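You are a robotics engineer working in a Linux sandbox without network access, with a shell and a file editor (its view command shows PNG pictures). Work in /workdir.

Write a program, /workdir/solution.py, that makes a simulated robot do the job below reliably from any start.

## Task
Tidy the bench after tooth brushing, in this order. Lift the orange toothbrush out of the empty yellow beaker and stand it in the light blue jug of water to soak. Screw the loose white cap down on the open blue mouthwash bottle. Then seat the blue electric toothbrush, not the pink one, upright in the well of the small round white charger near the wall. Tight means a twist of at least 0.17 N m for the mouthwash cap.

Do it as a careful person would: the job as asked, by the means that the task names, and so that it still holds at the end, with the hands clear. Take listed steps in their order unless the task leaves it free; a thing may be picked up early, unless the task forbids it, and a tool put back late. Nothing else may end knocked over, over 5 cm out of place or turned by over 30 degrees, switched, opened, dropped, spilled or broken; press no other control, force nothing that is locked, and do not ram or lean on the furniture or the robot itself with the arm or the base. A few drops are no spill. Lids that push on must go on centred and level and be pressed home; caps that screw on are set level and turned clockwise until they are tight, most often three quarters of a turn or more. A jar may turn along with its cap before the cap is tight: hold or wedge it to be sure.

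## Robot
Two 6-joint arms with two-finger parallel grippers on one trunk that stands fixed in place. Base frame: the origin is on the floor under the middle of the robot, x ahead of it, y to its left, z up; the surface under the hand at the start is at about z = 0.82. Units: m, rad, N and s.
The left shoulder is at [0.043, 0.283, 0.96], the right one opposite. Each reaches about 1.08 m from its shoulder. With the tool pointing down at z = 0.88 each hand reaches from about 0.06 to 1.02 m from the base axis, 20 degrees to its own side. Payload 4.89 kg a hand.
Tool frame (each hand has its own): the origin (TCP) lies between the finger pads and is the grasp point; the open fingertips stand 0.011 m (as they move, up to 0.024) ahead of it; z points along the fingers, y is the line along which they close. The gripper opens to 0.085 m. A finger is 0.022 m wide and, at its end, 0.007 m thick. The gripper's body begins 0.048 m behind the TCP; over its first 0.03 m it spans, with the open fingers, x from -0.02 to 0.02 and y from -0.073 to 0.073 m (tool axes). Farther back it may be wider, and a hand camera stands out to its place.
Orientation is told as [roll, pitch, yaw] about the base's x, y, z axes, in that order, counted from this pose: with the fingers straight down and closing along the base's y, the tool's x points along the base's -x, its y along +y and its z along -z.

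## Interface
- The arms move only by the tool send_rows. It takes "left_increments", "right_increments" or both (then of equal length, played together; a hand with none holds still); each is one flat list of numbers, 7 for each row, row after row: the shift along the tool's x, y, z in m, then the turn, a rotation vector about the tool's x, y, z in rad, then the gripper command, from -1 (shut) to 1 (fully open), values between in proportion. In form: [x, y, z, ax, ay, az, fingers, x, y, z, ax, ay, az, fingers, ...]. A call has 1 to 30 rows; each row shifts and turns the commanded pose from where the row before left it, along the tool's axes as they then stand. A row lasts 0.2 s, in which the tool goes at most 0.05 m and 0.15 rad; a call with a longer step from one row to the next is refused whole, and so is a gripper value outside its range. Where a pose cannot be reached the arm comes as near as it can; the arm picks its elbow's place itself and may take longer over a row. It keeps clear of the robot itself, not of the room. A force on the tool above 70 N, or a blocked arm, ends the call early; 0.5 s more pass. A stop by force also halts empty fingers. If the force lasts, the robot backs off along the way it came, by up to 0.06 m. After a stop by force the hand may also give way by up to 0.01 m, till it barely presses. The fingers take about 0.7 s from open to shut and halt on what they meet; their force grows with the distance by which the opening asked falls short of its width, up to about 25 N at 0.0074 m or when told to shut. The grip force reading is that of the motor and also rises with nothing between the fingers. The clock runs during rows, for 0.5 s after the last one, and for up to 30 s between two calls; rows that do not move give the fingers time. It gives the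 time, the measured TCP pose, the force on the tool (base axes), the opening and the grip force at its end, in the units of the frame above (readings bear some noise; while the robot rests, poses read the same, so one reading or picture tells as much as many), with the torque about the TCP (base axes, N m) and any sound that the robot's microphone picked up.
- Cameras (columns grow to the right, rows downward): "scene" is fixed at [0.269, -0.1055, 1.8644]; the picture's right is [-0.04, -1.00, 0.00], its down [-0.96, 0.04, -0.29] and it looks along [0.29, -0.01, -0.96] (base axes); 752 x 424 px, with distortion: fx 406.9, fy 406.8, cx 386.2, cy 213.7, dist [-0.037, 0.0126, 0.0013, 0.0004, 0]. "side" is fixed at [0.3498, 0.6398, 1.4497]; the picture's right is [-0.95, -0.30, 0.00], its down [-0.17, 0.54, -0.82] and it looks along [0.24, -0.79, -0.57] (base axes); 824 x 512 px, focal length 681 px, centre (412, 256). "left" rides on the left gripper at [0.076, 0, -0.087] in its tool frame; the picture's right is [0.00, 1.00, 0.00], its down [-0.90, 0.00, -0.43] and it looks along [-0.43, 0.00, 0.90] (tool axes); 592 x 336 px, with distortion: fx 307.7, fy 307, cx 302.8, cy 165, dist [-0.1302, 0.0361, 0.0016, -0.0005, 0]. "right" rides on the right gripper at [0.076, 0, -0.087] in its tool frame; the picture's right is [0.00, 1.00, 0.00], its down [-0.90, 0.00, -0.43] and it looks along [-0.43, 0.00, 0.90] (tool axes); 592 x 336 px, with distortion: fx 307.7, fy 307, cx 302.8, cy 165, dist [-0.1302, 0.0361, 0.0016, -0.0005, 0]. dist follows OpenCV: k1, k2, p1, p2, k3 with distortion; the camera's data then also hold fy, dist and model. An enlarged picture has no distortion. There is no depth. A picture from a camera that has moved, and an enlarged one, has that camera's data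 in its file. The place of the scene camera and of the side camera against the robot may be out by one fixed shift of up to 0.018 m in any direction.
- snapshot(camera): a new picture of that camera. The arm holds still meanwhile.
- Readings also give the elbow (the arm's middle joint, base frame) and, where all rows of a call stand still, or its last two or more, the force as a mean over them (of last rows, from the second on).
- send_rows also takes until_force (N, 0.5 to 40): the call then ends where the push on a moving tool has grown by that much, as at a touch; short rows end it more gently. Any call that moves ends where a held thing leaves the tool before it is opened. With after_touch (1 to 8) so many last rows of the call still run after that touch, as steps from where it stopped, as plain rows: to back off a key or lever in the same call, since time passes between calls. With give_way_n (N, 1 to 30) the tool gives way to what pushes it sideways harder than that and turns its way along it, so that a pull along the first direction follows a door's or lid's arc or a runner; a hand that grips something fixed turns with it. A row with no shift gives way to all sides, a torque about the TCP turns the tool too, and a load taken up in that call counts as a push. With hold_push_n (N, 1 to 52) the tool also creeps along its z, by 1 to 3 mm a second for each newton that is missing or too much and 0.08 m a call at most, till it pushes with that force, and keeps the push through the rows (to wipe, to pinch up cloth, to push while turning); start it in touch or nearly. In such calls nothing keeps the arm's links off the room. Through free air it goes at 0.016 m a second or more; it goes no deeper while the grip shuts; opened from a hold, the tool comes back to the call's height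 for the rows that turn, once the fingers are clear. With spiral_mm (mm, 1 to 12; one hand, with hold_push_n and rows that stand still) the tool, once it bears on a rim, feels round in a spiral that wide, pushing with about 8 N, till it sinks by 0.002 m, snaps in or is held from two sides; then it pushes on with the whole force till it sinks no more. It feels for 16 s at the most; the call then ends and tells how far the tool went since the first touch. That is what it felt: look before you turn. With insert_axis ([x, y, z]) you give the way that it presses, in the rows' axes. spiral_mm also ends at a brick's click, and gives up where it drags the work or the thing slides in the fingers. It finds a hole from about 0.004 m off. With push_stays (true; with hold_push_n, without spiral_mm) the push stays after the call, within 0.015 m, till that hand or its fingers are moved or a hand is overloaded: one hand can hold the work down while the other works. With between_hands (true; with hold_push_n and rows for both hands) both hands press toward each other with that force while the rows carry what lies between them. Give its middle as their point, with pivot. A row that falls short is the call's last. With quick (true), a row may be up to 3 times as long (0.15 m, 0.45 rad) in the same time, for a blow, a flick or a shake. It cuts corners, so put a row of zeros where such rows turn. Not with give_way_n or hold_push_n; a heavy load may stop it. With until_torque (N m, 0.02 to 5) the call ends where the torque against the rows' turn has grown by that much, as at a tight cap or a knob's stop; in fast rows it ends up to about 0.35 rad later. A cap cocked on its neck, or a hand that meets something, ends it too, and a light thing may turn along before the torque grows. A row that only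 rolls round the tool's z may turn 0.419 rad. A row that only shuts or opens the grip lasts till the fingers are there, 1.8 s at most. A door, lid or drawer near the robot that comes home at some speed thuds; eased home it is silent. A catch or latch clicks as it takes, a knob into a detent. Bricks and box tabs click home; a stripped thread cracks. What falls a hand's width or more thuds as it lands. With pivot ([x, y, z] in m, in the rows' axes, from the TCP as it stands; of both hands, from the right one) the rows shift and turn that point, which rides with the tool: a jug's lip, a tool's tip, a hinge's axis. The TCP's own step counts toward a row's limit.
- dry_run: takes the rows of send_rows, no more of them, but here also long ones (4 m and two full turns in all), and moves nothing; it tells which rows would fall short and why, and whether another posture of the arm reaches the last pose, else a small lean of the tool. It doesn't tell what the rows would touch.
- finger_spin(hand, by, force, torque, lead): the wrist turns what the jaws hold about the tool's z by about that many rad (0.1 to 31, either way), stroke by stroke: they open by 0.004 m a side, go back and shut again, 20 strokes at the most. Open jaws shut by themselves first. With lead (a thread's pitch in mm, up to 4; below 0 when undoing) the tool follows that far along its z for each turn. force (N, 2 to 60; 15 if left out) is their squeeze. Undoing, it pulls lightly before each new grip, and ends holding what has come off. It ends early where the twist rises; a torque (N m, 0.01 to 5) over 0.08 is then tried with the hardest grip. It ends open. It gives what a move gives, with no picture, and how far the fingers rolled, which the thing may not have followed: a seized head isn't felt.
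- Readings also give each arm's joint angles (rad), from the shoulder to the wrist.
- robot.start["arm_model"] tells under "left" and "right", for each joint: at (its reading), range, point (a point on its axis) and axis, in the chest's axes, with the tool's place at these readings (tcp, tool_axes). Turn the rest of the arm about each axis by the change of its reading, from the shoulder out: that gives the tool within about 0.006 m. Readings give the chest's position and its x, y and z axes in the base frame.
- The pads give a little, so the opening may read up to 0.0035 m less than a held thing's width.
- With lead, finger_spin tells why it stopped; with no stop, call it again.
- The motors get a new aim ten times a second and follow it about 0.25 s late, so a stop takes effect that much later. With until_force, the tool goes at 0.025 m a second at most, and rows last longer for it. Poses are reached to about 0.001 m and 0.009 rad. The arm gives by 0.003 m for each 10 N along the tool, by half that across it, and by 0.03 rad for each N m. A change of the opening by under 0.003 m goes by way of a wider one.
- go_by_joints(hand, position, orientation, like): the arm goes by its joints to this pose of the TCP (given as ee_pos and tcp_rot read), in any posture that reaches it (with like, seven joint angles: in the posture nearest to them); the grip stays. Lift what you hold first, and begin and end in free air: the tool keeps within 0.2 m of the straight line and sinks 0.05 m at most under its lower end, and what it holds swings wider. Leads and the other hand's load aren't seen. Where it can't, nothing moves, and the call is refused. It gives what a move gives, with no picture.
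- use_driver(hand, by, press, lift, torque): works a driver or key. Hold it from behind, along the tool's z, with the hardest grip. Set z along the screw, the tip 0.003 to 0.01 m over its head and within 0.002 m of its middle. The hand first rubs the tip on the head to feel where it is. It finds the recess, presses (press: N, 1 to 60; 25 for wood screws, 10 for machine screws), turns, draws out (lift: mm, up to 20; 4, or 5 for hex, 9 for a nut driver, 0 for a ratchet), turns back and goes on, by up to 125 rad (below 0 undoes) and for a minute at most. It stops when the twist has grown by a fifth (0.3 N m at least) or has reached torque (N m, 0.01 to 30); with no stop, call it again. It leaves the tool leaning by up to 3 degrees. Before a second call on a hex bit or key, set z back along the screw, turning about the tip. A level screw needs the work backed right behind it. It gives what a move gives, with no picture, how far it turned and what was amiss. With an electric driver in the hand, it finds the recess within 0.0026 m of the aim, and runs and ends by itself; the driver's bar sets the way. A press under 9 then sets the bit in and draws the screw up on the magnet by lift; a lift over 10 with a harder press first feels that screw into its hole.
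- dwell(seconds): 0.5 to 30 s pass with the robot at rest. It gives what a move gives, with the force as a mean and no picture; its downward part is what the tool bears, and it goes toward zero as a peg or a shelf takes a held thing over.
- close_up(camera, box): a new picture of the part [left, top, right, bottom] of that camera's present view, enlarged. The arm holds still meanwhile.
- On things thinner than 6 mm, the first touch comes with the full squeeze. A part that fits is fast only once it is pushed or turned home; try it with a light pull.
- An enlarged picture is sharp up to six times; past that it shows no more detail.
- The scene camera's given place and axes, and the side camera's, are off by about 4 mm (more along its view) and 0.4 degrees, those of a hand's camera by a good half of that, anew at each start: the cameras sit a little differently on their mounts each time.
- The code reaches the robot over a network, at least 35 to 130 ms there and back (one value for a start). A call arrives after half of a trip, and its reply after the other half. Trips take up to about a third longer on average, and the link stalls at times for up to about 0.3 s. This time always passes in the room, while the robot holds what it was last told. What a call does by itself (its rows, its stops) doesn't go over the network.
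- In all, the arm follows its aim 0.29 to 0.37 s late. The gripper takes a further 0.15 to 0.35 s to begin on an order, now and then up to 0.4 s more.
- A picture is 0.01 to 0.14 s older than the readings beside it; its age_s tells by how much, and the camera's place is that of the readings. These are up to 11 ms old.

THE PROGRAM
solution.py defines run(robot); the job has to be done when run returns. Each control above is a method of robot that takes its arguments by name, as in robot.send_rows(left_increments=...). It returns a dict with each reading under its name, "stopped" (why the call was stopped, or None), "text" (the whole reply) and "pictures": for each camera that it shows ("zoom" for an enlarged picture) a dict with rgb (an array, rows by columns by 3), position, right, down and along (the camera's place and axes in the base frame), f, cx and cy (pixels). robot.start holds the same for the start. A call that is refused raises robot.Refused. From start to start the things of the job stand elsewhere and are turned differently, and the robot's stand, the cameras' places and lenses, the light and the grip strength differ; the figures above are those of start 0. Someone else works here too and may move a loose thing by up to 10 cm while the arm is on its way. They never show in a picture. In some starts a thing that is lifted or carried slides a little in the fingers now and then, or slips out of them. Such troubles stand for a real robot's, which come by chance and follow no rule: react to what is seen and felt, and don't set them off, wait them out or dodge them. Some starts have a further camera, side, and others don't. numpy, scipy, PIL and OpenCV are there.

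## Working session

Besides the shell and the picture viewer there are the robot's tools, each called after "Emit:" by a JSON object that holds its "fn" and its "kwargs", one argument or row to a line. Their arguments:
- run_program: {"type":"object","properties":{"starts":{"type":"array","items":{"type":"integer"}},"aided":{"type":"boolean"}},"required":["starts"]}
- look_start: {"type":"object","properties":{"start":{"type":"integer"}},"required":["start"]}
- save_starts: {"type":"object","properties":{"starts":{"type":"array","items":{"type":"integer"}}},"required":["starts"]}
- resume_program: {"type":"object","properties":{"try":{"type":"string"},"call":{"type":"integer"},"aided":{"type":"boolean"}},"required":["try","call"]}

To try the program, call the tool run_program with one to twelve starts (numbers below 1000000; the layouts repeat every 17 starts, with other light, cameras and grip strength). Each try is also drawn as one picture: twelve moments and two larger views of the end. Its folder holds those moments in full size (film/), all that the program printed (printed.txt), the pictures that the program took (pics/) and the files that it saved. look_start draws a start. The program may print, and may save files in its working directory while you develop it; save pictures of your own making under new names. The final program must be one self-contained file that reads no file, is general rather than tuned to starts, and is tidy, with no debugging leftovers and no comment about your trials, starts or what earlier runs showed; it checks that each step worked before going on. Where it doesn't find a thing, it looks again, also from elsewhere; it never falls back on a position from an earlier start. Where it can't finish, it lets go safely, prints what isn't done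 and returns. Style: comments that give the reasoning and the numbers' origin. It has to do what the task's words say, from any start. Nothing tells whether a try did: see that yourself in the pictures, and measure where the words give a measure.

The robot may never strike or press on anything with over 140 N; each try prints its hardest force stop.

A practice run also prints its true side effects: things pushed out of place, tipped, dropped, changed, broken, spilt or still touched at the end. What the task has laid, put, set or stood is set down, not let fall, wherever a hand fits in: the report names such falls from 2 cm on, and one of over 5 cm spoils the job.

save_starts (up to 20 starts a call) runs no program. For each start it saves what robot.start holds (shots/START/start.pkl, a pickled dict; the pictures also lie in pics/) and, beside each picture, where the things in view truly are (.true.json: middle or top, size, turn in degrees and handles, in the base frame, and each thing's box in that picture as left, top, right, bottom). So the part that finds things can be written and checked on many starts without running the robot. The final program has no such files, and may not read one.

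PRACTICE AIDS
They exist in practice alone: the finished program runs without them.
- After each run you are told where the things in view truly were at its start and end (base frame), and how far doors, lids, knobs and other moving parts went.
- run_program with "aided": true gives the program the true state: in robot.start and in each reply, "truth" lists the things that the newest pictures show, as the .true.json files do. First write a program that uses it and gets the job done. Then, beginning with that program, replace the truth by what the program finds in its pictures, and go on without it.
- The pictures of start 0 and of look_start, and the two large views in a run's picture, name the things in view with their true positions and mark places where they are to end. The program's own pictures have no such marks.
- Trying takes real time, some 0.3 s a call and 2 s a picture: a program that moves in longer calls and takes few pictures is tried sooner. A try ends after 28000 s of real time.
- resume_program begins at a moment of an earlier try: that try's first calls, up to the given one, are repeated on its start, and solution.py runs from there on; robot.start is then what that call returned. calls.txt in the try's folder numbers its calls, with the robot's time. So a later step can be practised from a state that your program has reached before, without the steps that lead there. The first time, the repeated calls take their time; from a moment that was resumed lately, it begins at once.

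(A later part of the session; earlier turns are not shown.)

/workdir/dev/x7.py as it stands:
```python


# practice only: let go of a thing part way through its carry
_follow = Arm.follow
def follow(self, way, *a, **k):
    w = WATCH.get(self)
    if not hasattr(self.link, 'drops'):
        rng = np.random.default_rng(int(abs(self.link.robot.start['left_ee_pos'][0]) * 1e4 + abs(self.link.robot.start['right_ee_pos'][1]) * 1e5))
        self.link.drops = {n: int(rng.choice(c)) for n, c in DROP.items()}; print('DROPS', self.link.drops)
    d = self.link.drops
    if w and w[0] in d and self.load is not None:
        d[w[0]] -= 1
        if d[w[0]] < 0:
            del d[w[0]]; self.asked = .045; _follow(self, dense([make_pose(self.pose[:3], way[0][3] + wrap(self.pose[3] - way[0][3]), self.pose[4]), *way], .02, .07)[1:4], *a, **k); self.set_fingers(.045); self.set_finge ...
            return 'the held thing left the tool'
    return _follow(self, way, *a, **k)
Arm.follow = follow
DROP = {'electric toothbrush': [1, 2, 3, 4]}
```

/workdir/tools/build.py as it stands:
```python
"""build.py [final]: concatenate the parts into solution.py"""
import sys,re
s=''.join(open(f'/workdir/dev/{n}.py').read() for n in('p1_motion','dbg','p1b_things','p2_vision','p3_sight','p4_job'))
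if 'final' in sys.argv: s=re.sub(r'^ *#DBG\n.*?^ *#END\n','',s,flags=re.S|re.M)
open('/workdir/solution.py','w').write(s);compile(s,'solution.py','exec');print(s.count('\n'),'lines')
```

Emit:
{"fn": "run_program", "kwargs": {
  "starts": [115,364,309,304,353,339,399,363],
  "aided": true
}}

```text
start 115: the program ran to its end; ended at 500 s after 358 calls; force stops 0; side effects: none; picture: runs/035_start115/film.png
truly, at the start (base frame, m): toothbrush middle [0.45, -0.072, 0.918], turned -90.0 degrees; mouthwash bottle middle [0.528, 0.195, 0.874], turned 159.0 degrees; electric toothbrush middle [0.72, 0.2, 0.941], turned -90.0 degrees; toothbrush charger well top [0.819, 0.171, 0.834], turned -163.0 degrees; mouthwash cap middle [0.605, 0.22, 0.982], turned -90.0 degrees; nail polish cap middle [0.6, -0.05, 0.858], turned -90.0 degrees; wax pot middle [0.64, -0.222, 0.864], turned -110.0 degrees; nail polish bottle middle [0.6, -0.05, 0.837], turned -90.0 degrees; mouthwash bottle middle [0.605, 0.22, 0.904], turned -90.0 degrees; wax warmer dial middle [0.768, -0.195, 0.857], turned to 0.0 degrees (shut 0.0, open 180.0); hand soap pump middle [0.604, 0.1, 0.975], slid to -0.0 (shut 0.0, open 0.012); gel nail tip middle [0.69, -0.033, 0.849], turned -90.0 degrees; gel nail tip middle [0.69, -0.014, 0.849], turned -90.0 degrees; beaker middle [0.45, -0.07, 0.865], turned -90.0 degrees; nail lamp key middle [0.83, -0.045, 0.921], slid to -0.0 (shut 0.0, open 0.003); gel nail tip middle [0.69, 0.005, 0.849], turned -90.0 degrees
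truly, at the end (base frame, m): toothbrush middle [0.397, -0.348, 0.908], turned 21.0 degrees; mouthwash bottle middle [0.528, 0.196, 0.874], turned 158.0 degrees; electric toothbrush middle [0.818, 0.171, 0.955], turned -56.0 degrees; toothbrush charger well top [0.819, 0.171, 0.834], turned -163.0 degrees; water jug middle [0.393, -0.359, 0.895], turned -141.0 degrees; towel tongs middle [0.572, -0.605, 0.828], turned -90.0 degrees; folded glasses middle [0.6, 0.57, 0.841], turned -85.0 degrees; lipstick cap middle [0.59, -0.42, 0.871], turned -90.0 degrees; sprung arm of the tongs middle [0.598, -0.62, 0.828], turned to 12.0 degrees (shut 0.0, open 12.0)
truly, parts that move: wax warmer dial turns from 0 (shut) to 180 (open) degrees: 0 at the start, 0 to 0 on the way, 0 at the end; hand soap pump slides from 0 (shut) to 12 (open) mm: -0 at the start, -0 to -0 on the way, -0 at the end; nail lamp key slides from 0 (shut) to 3 (open) mm: -0 at the start, -0 to -0 on the way, -0 at the end; sprung arm of the tongs turns from 0 (shut) to 12 (open) degrees: 12 at the start, 12 to 12 on the way, 12 at the end; toothbrush key slides from 0 (shut) to 3 (open) mm: -0 at the start, -0 to -0 on the way, -0 at the end; sun cream flip lid turns from 0 (shut) to 150 (open) degrees: -0 at the start, -0 to -0 on the way, -0 at the end; hand cream flip lid turns from 0 (shut) to 150 (open) degrees: -0 at the start, -0 to -0 on the way, -0 at the end; makeup mirror head turns from 0 (shut) to 35 (open) degrees: -0 at the start, -0 to -0 on the way, -0 at the end
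DONE soak_brush 205.2 21
The cap is tight: it bore a twist of 0.28 N m.
DONE cap_bottle 373.6 25
DONE dock_brush 484.3 29
The bench is tidy.

start 364: the program ran to its end; ended at 476 s after 340 calls; force stops 0; side effects: none; picture: runs/035_start364/film.png
truly, at the start (base frame, m): toothbrush middle [0.5, -0.072, 0.918], turned -90.0 degrees; mouthwash bottle middle [0.574, 0.277, 0.874], turned 30.0 degrees; electric toothbrush middle [0.77, 0.2, 0.941], turned -90.0 degrees; toothbrush charger well top [1.026, 0.136, 0.834], turned 101.0 degrees; mouthwash cap middle [0.655, 0.22, 0.982], turned -90.0 degrees; mouthwash bottle middle [0.655, 0.22, 0.904], turned -90.0 degrees; hand soap pump middle [0.654, 0.1, 0.975], slid to -0.0 (shut 0.0, open 0.012); toothbrush key middle [0.753, 0.2, 0.92], slid to -0.0 (shut 0.0, open 0.003); beaker middle [0.5, -0.07, 0.865], turned -90.0 degrees; toothbrush key middle [0.753, 0.135, 0.92], slid to -0.0 (shut 0.0, open 0.003); hand soap bottle middle [0.665, 0.1, 0.886], turned -90.0 degrees; folded glasses middle [0.65, 0.57, 0.841], turned -85.0 degrees; nail polish cap middle [0.65, -0.05, 0.858], turned -90.0 degrees; comb middle [0.765, 0.46, 0.822], turned -82.0 degrees; mouthwash cap middle [0.47, 0.08, 0.829], turned -90.0 degrees; wax pot middle [0.69, -0.222, 0.864], turned -110.0 degrees
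truly, at the end (base frame, m): toothbrush middle [0.486, -0.453, 0.909], turned -148.0 degrees; mouthwash bottle middle [0.574, 0.275, 0.874], turned 29.0 degrees; electric toothbrush middle [1.026, 0.135, 0.955], turned 0.0 degrees; toothbrush charger well top [1.026, 0.136, 0.834], turned 101.0 degrees; water jug middle [0.467, -0.452, 0.895], turned 149.0 degrees
truly, parts that move: hand soap pump slides from 0 (shut) to 12 (open) mm: -0 at the start, -0 to -0 on the way, -0 at the end; toothbrush key slides from 0 (shut) to 3 (open) mm: -0 at the start, -0 to -0 on the way, -0 at the end; wax warmer dial turns from 0 (shut) to 180 (open) degrees: 0 at the start, 0 to 0 on the way, 0 at the end; sun cream flip lid turns from 0 (shut) to 150 (open) degrees: -0 at the start, -0 to -0 on the way, -0 at the end; hand cream flip lid turns from 0 (shut) to 150 (open) degrees: -0 at the start, -0 to -0 on the way, -0 at the end; baby oil flip cap turns from 0 (shut) to 150 (open) degrees: -0 at the start, -0 to -0 on the way, -0 at the end; nail lamp key slides from 0 (shut) to 3 (open) mm: -0 at the start, -0 to -0 on the way, -0 at the end; makeup mirror head turns from 0 (shut) to 35 (open) degrees: -0 at the start, -0 to -0 on the way, -0 at the end
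DONE soak_brush 192.8 21
The cap is tight: it bore a twist of 0.27 N m.
DONE cap_bottle 360.0 23
DONE dock_brush 459.5 26
The bench is tidy.

start 309: the program ran to its end; ended at 471 s after 334 calls; force stops 0; side effects: none; picture: runs/035_start309/film.png
truly, at the start (base frame, m): toothbrush middle [0.4, -0.072, 0.918], turned -90.0 degrees; mouthwash bottle middle [0.254, 0.132, 0.874], turned 116.0 degrees; electric toothbrush middle [0.67, 0.2, 0.941], turned -90.0 degrees; toothbrush charger well top [0.87, 0.169, 0.834], turned -85.0 degrees; steamer nozzle middle [0.861, 0.305, 1.056], turned to -0.0 degrees (shut 0.0, open 45.0); mouthwash cap middle [0.555, 0.22, 0.982], turned -90.0 degrees; UV start key middle [0.742, 0.455, 0.865], slid to -0.0 (shut 0.0, open 0.003); toothbrush key middle [0.653, 0.2, 0.92], slid to -0.0 (shut 0.0, open 0.003); steamer switch middle [0.731, 0.31, 0.836], turned to -9.0 degrees (shut -9.0, open 9.0); comb middle [0.665, 0.46, 0.822], turned -82.0 degrees; UV steriliser lid middle [0.824, 0.505, 0.898], turned to -0.0 degrees (shut 0.0, open 100.0); mouthwash bottle middle [0.555, 0.22, 0.904], turned -90.0 degrees; facial steamer middle [0.819, 0.305, 0.927], turned -90.0 degrees; toothbrush key middle [0.653, 0.135, 0.92], slid to -0.0 (shut 0.0, open 0.003); UV steriliser middle [0.81, 0.505, 0.855], turned -90.0 degrees; wax pot middle [0.59, -0.222, 0.864], turned -110.0 degrees
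truly, at the end (base frame, m): toothbrush middle [0.383, -0.38, 0.909], turned 12.0 degrees; mouthwash bottle middle [0.253, 0.132, 0.874], turned 116.0 degrees; electric toothbrush middle [0.868, 0.168, 0.955], turned -7.0 degrees; toothbrush charger well top [0.87, 0.169, 0.834], turned -85.0 degrees; water jug middle [0.375, -0.372, 0.895], turned 165.0 degrees; towel tongs middle [0.522, -0.605, 0.828], turned -90.0 degrees; folded glasses middle [0.55, 0.57, 0.841], turned -85.0 degrees; lipstick cap middle [0.54, -0.42, 0.871], turned -90.0 degrees; sprung arm of the tongs middle [0.548, -0.62, 0.828], turned to 12.0 degrees (shut 0.0, open 12.0); lipstick middle [0.54, -0.42, 0.853], turned -90.0 degrees
truly, parts that move: steamer nozzle turns from 0 (shut) to 45 (open) degrees: -0 at the start, -0 to -0 on the way, -0 at the end; UV start key slides from 0 (shut) to 3 (open) mm: -0 at the start, -0 to -0 on the way, -0 at the end; toothbrush key slides from 0 (shut) to 3 (open) mm: -0 at the start, -0 to -0 on the way, -0 at the end; steamer switch turns from -9 (shut) to 9 (open) degrees: -9 at the start, -9 to -9 on the way, -9 at the end; UV steriliser lid turns from 0 (shut) to 100 (open) degrees: -0 at the start, -0 to -0 on the way, -0 at the end; wax warmer dial turns from 0 (shut) to 180 (open) degrees: 0 at the start, 0 to 0 on the way, 0 at the end; hand soap pump slides from 0 (shut) to 12 (open) mm: -0 at the start, -0 to -0 on the way, -0 at the end; makeup mirror head turns from 0 (shut) to 35 (open) degrees: -0 at the start, -0 to -0 on the way, -0 at the end
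DONE soak_brush 205.9 22
The cap is tight: it bore a twist of 0.28 N m.
DONE cap_bottle 350.9 24
DONE dock_brush 456.2 28
The bench is tidy.

start 304: the program ran to its end; ended at 525 s after 368 calls; force stops 0; side effects: none; picture: runs/035_start304/film.png
truly, at the start (base frame, m): toothbrush middle [0.5, -0.072, 0.918], turned -90.0 degrees; mouthwash bottle middle [0.531, 0.423, 0.874], turned 110.0 degrees; electric toothbrush middle [0.77, 0.2, 0.941], turned -90.0 degrees; toothbrush charger well top [0.909, 0.179, 0.834], turned 124.0 degrees; mouthwash cap middle [0.655, 0.22, 0.982], turned -90.0 degrees; hand soap pump middle [0.654, 0.1, 0.975], slid to -0.0 (shut 0.0, open 0.012); mouthwash bottle middle [0.655, 0.22, 0.904], turned -90.0 degrees; beaker middle [0.5, -0.07, 0.865], turned -90.0 degrees; toothbrush key middle [0.753, 0.2, 0.92], slid to -0.0 (shut 0.0, open 0.003); nail polish cap middle [0.65, -0.05, 0.858], turned -90.0 degrees; hand soap bottle middle [0.665, 0.1, 0.886], turned -90.0 degrees; mouthwash cap middle [0.47, 0.08, 0.829], turned -90.0 degrees; toothbrush key middle [0.753, 0.135, 0.92], slid to -0.0 (shut 0.0, open 0.003); nail polish bottle middle [0.65, -0.05, 0.837], turned -90.0 degrees; electric toothbrush middle [0.77, 0.135, 0.941], turned -90.0 degrees; wax pot middle [0.69, -0.222, 0.864], turned -110.0 degrees
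truly, at the end (base frame, m): toothbrush middle [0.456, -0.449, 0.908], turned -145.0 degrees; mouthwash bottle middle [0.533, 0.42, 0.874], turned 104.0 degrees; electric toothbrush middle [0.909, 0.18, 0.955], turned -27.0 degrees; toothbrush charger well top [0.909, 0.179, 0.834], turned 124.0 degrees; water jug middle [0.465, -0.457, 0.895], turned -19.0 degrees; mouthwash cap middle [0.533, 0.42, 0.923], turned 3.0 degrees
truly, parts that move: hand soap pump slides from 0 (shut) to 12 (open) mm: -0 at the start, -0 to -0 on the way, -0 at the end; toothbrush key slides from 0 (shut) to 3 (open) mm: -0 at the start, -0 to -0 on the way, -0 at the end; sun cream flip lid turns from 0 (shut) to 150 (open) degrees: -0 at the start, -0 to -0 on the way, -0 at the end; hand cream flip lid turns from 0 (shut) to 150 (open) degrees: -0 at the start, -0 to -0 on the way, -0 at the end; nail lamp key slides from 0 (shut) to 3 (open) mm: -0 at the start, -0 to -0 on the way, -0 at the end; makeup mirror head turns from 0 (shut) to 35 (open) degrees: -0 at the start, -0 to -0 on the way, -0 at the end; wax warmer dial turns from 0 (shut) to 180 (open) degrees: 0 at the start, 0 to 0 on the way, 0 at the end; straightener arm turns from -9 (shut) to 0 (open) degrees: -9 at the start, -9 to -9 on the way, -9 at the end
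DONE soak_brush 198.2 21
The cap is tight: it bore a twist of 0.28 N m.
  SLID bottle [-1.7  0.5  4.7] t 381.1 w 0.0438 ([0.521, 0.404, 0.874], 104.0, 1)
  SLID bottle [ 3.6 -0.2 -2.5] t 390.7 w 0.0436 ([0.533, 0.42, 0.874], 104.0, 0)
DONE cap_bottle 393.9 30
DONE dock_brush 509.8 34
The bench is tidy.

start 353: the program ran to its end; ended at 490 s after 341 calls; force stops 0; side effects: none; picture: runs/035_start353/film.png
truly, at the start (base frame, m): toothbrush middle [0.45, -0.072, 0.918], turned -90.0 degrees; mouthwash bottle middle [0.528, 0.195, 0.874], turned 159.0 degrees; electric toothbrush middle [0.72, 0.2, 0.941], turned -90.0 degrees; toothbrush charger well top [0.819, 0.171, 0.834], turned -163.0 degrees; mouthwash cap middle [0.605, 0.22, 0.982], turned -90.0 degrees; mouthwash bottle middle [0.605, 0.22, 0.904], turned -90.0 degrees; wax pot middle [0.64, -0.222, 0.864], turned -110.0 degrees; hand soap pump middle [0.604, 0.1, 0.975], slid to -0.0 (shut 0.0, open 0.012); makeup sponge middle [0.605, -0.35, 0.834]; lipstick cap middle [0.59, -0.42, 0.871], turned -90.0 degrees; nail polish cap middle [0.6, -0.05, 0.858], turned -90.0 degrees; water jug middle [0.393, -0.359, 0.895], turned -141.0 degrees; toothbrush key middle [0.703, 0.2, 0.92], slid to -0.0 (shut 0.0, open 0.003); face cream lid middle [0.73, -0.37, 0.866], turned -90.0 degrees; wax warmer dial middle [0.768, -0.195, 0.857], turned to 0.0 degrees (shut 0.0, open 180.0); beaker middle [0.45, -0.07, 0.865], turned -90.0 degrees
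truly, at the end (base frame, m): toothbrush middle [0.397, -0.348, 0.909], turned 16.0 degrees; mouthwash bottle middle [0.528, 0.195, 0.874], turned 158.0 degrees; electric toothbrush middle [0.817, 0.171, 0.955], turned -55.0 degrees; toothbrush charger well top [0.819, 0.171, 0.834], turned -163.0 degrees; water jug middle [0.393, -0.359, 0.895], turned -141.0 degrees; towel tongs middle [0.572, -0.605, 0.828], turned -90.0 degrees; folded glasses middle [0.6, 0.57, 0.841], turned -85.0 degrees; lipstick cap middle [0.59, -0.42, 0.871], turned -90.0 degrees; sprung arm of the tongs middle [0.598, -0.62, 0.828], turned to 12.0 degrees (shut 0.0, open 12.0)
truly, parts that move: hand soap pump slides from 0 (shut) to 12 (open) mm: -0 at the start, -0 to -0 on the way, -0 at the end; toothbrush key slides from 0 (shut) to 3 (open) mm: -0 at the start, -0 to -0 on the way, -0 at the end; wax warmer dial turns from 0 (shut) to 180 (open) degrees: 0 at the start, 0 to 0 on the way, 0 at the end; sprung arm of the tongs turns from 0 (shut) to 12 (open) degrees: 12 at the start, 12 to 12 on the way, 12 at the end; sun cream flip lid turns from 0 (shut) to 150 (open) degrees: -0 at the start, -0 to -0 on the way, -0 at the end; nail lamp key slides from 0 (shut) to 3 (open) mm: -0 at the start, -0 to -0 on the way, -0 at the end; makeup mirror head turns from 0 (shut) to 35 (open) degrees: -0 at the start, -0 to -0 on the way, -0 at the end; straightener arm turns from -9 (shut) to 0 (open) degrees: -9 at the start, -9 to -9 on the way, -9 at the end
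DONE soak_brush 196.0 20
The cap is tight: it bore a twist of 0.28 N m.
DONE cap_bottle 377.0 24
DONE dock_brush 476.0 28
The bench is tidy.

start 339: the program ran to its end; ended at 497 s after 357 calls; force stops 0; side effects: none; picture: runs/035_start339/film.png
truly, at the start (base frame, m): toothbrush middle [0.5, -0.122, 0.918], turned -90.0 degrees; mouthwash bottle middle [0.603, 0.287, 0.874], turned 1.0 degrees; electric toothbrush middle [0.77, 0.15, 0.941], turned -90.0 degrees; toothbrush charger well top [0.866, 0.126, 0.834], turned -171.0 degrees; mouthwash cap middle [0.655, 0.17, 0.982], turned -90.0 degrees; mouthwash bottle middle [0.655, 0.17, 0.904], turned -90.0 degrees; toothbrush key middle [0.753, 0.15, 0.92], slid to -0.0 (shut 0.0, open 0.003); hand soap pump middle [0.654, 0.05, 0.975], slid to -0.0 (shut 0.0, open 0.012); beaker middle [0.5, -0.12, 0.865], turned -90.0 degrees; toothbrush key middle [0.753, 0.085, 0.92], slid to -0.0 (shut 0.0, open 0.003); nail polish cap middle [0.65, -0.1, 0.858], turned -90.0 degrees; hand soap bottle middle [0.665, 0.05, 0.886], turned -90.0 degrees; electric toothbrush middle [0.77, 0.085, 0.941], turned -90.0 degrees; nail polish bottle middle [0.65, -0.1, 0.837], turned -90.0 degrees; comb middle [0.765, 0.41, 0.822], turned -82.0 degrees; steamer switch middle [0.831, 0.26, 0.836], turned to -9.0 degrees (shut -9.0, open 9.0)
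truly, at the end (base frame, m): toothbrush middle [0.461, -0.375, 0.909], turned -133.0 degrees; mouthwash bottle middle [0.607, 0.283, 0.874], turned -5.0 degrees; electric toothbrush middle [0.866, 0.128, 0.955], turned -62.0 degrees; toothbrush charger well top [0.866, 0.126, 0.834], turned -171.0 degrees; water jug middle [0.466, -0.394, 0.895], turned -56.0 degrees
truly, parts that move: toothbrush key slides from 0 (shut) to 3 (open) mm: -0 at the start, -0 to -0 on the way, -0 at the end; hand soap pump slides from 0 (shut) to 12 (open) mm: -0 at the start, -0 to -0 on the way, -0 at the end; steamer switch turns from -9 (shut) to 9 (open) degrees: -9 at the start, -9 to -9 on the way, -9 at the end; sun cream flip lid turns from 0 (shut) to 150 (open) degrees: -0 at the start, -0 to -0 on the way, -0 at the end; baby oil flip cap turns from 0 (shut) to 150 (open) degrees: -0 at the start, -0 to -0 on the way, -0 at the end; nail lamp key slides from 0 (shut) to 3 (open) mm: -0 at the start, -0 to -0 on the way, -0 at the end; makeup mirror head turns from 0 (shut) to 35 (open) degrees: -0 at the start, -0 to -0 on the way, -0 at the end; straightener arm turns from -9 (shut) to 0 (open) degrees: -9 at the start, -9 to -9 on the way, -9 at the end
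DONE soak_brush 195.4 21
The cap is tight: it bore a twist of 0.27 N m.
  SLID bottle [-2.8 -0.1  6. ] t 342.8 w 0.0435 ([0.605, 0.283, 0.874], -5.0, 0)
  SLID bottle [ 4.9 -0.3 -1. ] t 349.4 w 0.0434 ([0.607, 0.283, 0.874], -5.0, 0)
DONE cap_bottle 352.9 24
DONE dock_brush 482.8 29
The bench is tidy.

start 399: the program ran to its end; ended at 487 s after 370 calls; force stops 0; side effects: none; picture: runs/035_start399/film.png
truly, at the start (base frame, m): toothbrush middle [0.45, -0.022, 0.918], turned -90.0 degrees; mouthwash bottle middle [0.358, 0.179, 0.874], turned 93.0 degrees; electric toothbrush middle [0.72, 0.25, 0.941], turned -90.0 degrees; toothbrush charger well top [0.85, 0.227, 0.834], turned 176.0 degrees; mouthwash cap middle [0.605, 0.27, 0.982], turned -90.0 degrees; nail polish cap middle [0.6, 0.0, 0.858], turned -90.0 degrees; beaker middle [0.45, -0.02, 0.865], turned -90.0 degrees; hand soap pump middle [0.604, 0.15, 0.975], slid to -0.0 (shut 0.0, open 0.012); wax pot middle [0.64, -0.172, 0.864], turned -110.0 degrees; mouthwash bottle middle [0.605, 0.27, 0.904], turned -90.0 degrees; nail polish bottle middle [0.6, 0.0, 0.837], turned -90.0 degrees; toothbrush key middle [0.703, 0.25, 0.92], slid to -0.0 (shut 0.0, open 0.003); gel nail tip middle [0.69, 0.017, 0.849], turned -90.0 degrees; gel nail tip middle [0.69, 0.036, 0.849], turned -90.0 degrees; wax warmer dial middle [0.768, -0.145, 0.857], turned to 0.0 degrees (shut 0.0, open 180.0); gel nail tip middle [0.69, 0.055, 0.849], turned -90.0 degrees
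truly, at the end (base frame, m): toothbrush middle [0.424, -0.416, 0.909], turned -121.0 degrees; mouthwash bottle middle [0.358, 0.179, 0.874], turned 93.0 degrees; electric toothbrush middle [0.848, 0.227, 0.955], turned -38.0 degrees; toothbrush charger well top [0.85, 0.227, 0.834], turned 176.0 degrees; water jug middle [0.403, -0.414, 0.895], turned 157.0 degrees; folded glasses middle [0.6, 0.62, 0.841], turned -85.0 degrees; towel tongs middle [0.572, -0.555, 0.828], turned -90.0 degrees; sprung arm of the tongs middle [0.599, -0.57, 0.828], turned to 12.0 degrees (shut 0.0, open 12.0)
truly, parts that move: hand soap pump slides from 0 (shut) to 12 (open) mm: -0 at the start, -0 to -0 on the way, -0 at the end; toothbrush key slides from 0 (shut) to 3 (open) mm: -0 at the start, -0 to -0 on the way, -0 at the end; wax warmer dial turns from 0 (shut) to 180 (open) degrees: 0 at the start, 0 to 0 on the way, 0 at the end; sprung arm of the tongs turns from 0 (shut) to 12 (open) degrees: 12 at the start, 12 to 12 on the way, 12 at the end; nail lamp key slides from 0 (shut) to 3 (open) mm: -0 at the start, -0 to -0 on the way, -0 at the end; baby oil flip cap turns from 0 (shut) to 150 (open) degrees: -0 at the start, -0 to -0 on the way, -0 at the end; sun cream flip lid turns from 0 (shut) to 150 (open) degrees: -0 at the start, -0 to -0 on the way, -0 at the end; hand cream flip lid turns from 0 (shut) to 150 (open) degrees: -0 at the start, -0 to -0 on the way, -0 at the end
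DONE soak_brush 191.1 21
The cap is tight: it bore a twist of 0.31 N m.
DONE cap_bottle 356.9 24
DONE dock_brush 473.4 28
The bench is tidy.

start 363: the program ran to its end; ended at 506 s after 378 calls; force stops 0; side effects: none; picture: runs/035_start363/film.png
truly, at the start (base frame, m): toothbrush middle [0.45, -0.072, 0.918], turned -90.0 degrees; mouthwash bottle middle [0.461, 0.37, 0.874], turned 112.0 degrees; electric toothbrush middle [0.72, 0.2, 0.941], turned -90.0 degrees; toothbrush charger well top [0.976, 0.134, 0.837], turned 34.0 degrees; mouthwash cap middle [0.605, 0.22, 0.982], turned -90.0 degrees; folded glasses middle [0.6, 0.57, 0.841], turned -85.0 degrees; nail polish cap middle [0.6, -0.05, 0.858], turned -90.0 degrees; comb middle [0.715, 0.46, 0.822], turned -82.0 degrees; UV start key middle [0.792, 0.455, 0.865], slid to -0.0 (shut 0.0, open 0.003); hand soap pump middle [0.604, 0.1, 0.975], slid to -0.0 (shut 0.0, open 0.012); wax pot middle [0.64, -0.222, 0.864], turned -110.0 degrees; mouthwash bottle middle [0.605, 0.22, 0.904], turned -90.0 degrees; nail polish bottle middle [0.6, -0.05, 0.837], turned -90.0 degrees; beaker middle [0.45, -0.07, 0.865], turned -90.0 degrees; jade bangle middle [0.705, 0.59, 0.825], turned -90.0 degrees; toothbrush key middle [0.703, 0.2, 0.92], slid to -0.0 (shut 0.0, open 0.003)
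truly, at the end (base frame, m): toothbrush middle [0.452, -0.488, 0.909], turned -141.0 degrees; mouthwash bottle middle [0.462, 0.37, 0.874], turned 113.0 degrees; electric toothbrush middle [0.97, 0.121, 0.959], turned 58.0 degrees; toothbrush charger well top [0.977, 0.133, 0.838], turned 30.0 degrees; water jug middle [0.458, -0.482, 0.895], turned 30.0 degrees; mouthwash cap middle [0.462, 0.37, 0.923], turned 8.0 degrees; towel tongs middle [0.572, -0.605, 0.828], turned -90.0 degrees; folded glasses middle [0.6, 0.57, 0.841], turned -85.0 degrees; lipstick cap middle [0.59, -0.42, 0.871], turned -90.0 degrees; sprung arm of the tongs middle [0.598, -0.62, 0.828], turned to 12.0 degrees (shut 0.0, open 12.0)
truly, parts that move: UV start key slides from 0 (shut) to 3 (open) mm: -0 at the start, -0 to -0 on the way, -0 at the end; hand soap pump slides from 0 (shut) to 12 (open) mm: -0 at the start, -0 to -0 on the way, -0 at the end; toothbrush key slides from 0 (shut) to 3 (open) mm: -0 at the start, -0 to -0 on the way, -0 at the end; wax warmer dial turns from 0 (shut) to 180 (open) degrees: 0 at the start, 0 to 0 on the way, 0 at the end; nail lamp key slides from 0 (shut) to 3 (open) mm: -0 at the start, -0 to -0 on the way, -0 at the end; sprung arm of the tongs turns from 0 (shut) to 12 (open) degrees: 12 at the start, 12 to 12 on the way, 12 at the end; sun cream flip lid turns from 0 (shut) to 150 (open) degrees: -0 at the start, -0 to -0 on the way, -0 at the end; hand cream flip lid turns from 0 (shut) to 150 (open) degrees: -0 at the start, -0 to -0 on the way, -0 at the end
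  SLID orange toothbrush [ 4.3 -1.4  6.9] t 184.2 w 0.0117 ([0.449, -0.487, 0.97], -139.0, 83)
DONE soak_brush 203.3 21
The cap is tight: it bore a twist of 0.30 N m.
DONE cap_bottle 374.9 23
  SLID electric toothbrush [ 3.5 -0.4  4.5] t 477.2 w 0.0257 ([0.974, 0.133, 0.99], 56.0, 1)
DONE dock_brush 492.9 27
The bench is tidy.
```

```bash
cd /workdir; python3 tools/build.py; cat dev/x7.py >> solution.py; echo "DROP = {'orange toothbrush': [1, 2, 3, 4]}" >> solution.py; tail -3 solution.py; grep -h "rod orange\|survey orange\|fit_rod\|in rim" runs/035_start115/dbg.txt | cut -c1-200
```

```text
2069 lines
Arm.follow = follow
DROP = {'electric toothbrush': [1, 2, 3, 4]}
DROP = {'orange toothbrush': [1, 2, 3, 4]}
   rod orange toothbrush 303 [[0.4291, -0.0209, 0.9734], [0.4632, -0.0028, 0.8804]] len 0.101 std [0.0201 0.0122 0.0019] skew -0.019
  survey orange toothbrush [([0.446, -0.012, 0.927], None)] ([0.45, -0.072, 0.918], -90.0, 0)
  in rim 0 ([0.45, -0.072, 0.918], -90.0, 0)
   rod orange toothbrush 68 [[0.4514, -0.048, 0.9074], [0.4511, 0.0154, 0.9121]] len 0.064 std [0.0203 0.0029 0.0009] skew 0.001
     fit_rod rank 2 of 3 miss 1.3
     fit_rod rank 2 of 3 miss 2.3
   rod orange toothbrush 268 [[0.4493, -0.0361, 0.9153], [0.4504, 0.0153, 0.9135]] len 0.051 std [0.0139 0.0056 0.0021] skew 0.004
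     fit_rod rank 2 of 3 miss 0.5
     fit_rod rank 2 of 3 miss 1.0
  rod orange toothbrush [ 0.4493 -0.1629  0.912   0.4497 -0.0719  0.9131  0.4502  0.0191  0.9142] ([0.45, -0.072, 0.918], -90.0, 0)
     fit_rod rank 2 of 2 miss 0.0
  in rim 300 ([0.397, -0.348, 0.908], 21.0, 63)
     fit_rod rank 2 of 3 miss 0.4
     fit_rod rank 2 of 3 miss 0.4
     fit_rod rank 2 of 2 miss 0.0
     fit_rod rank 2 of 2 miss 0.0
```

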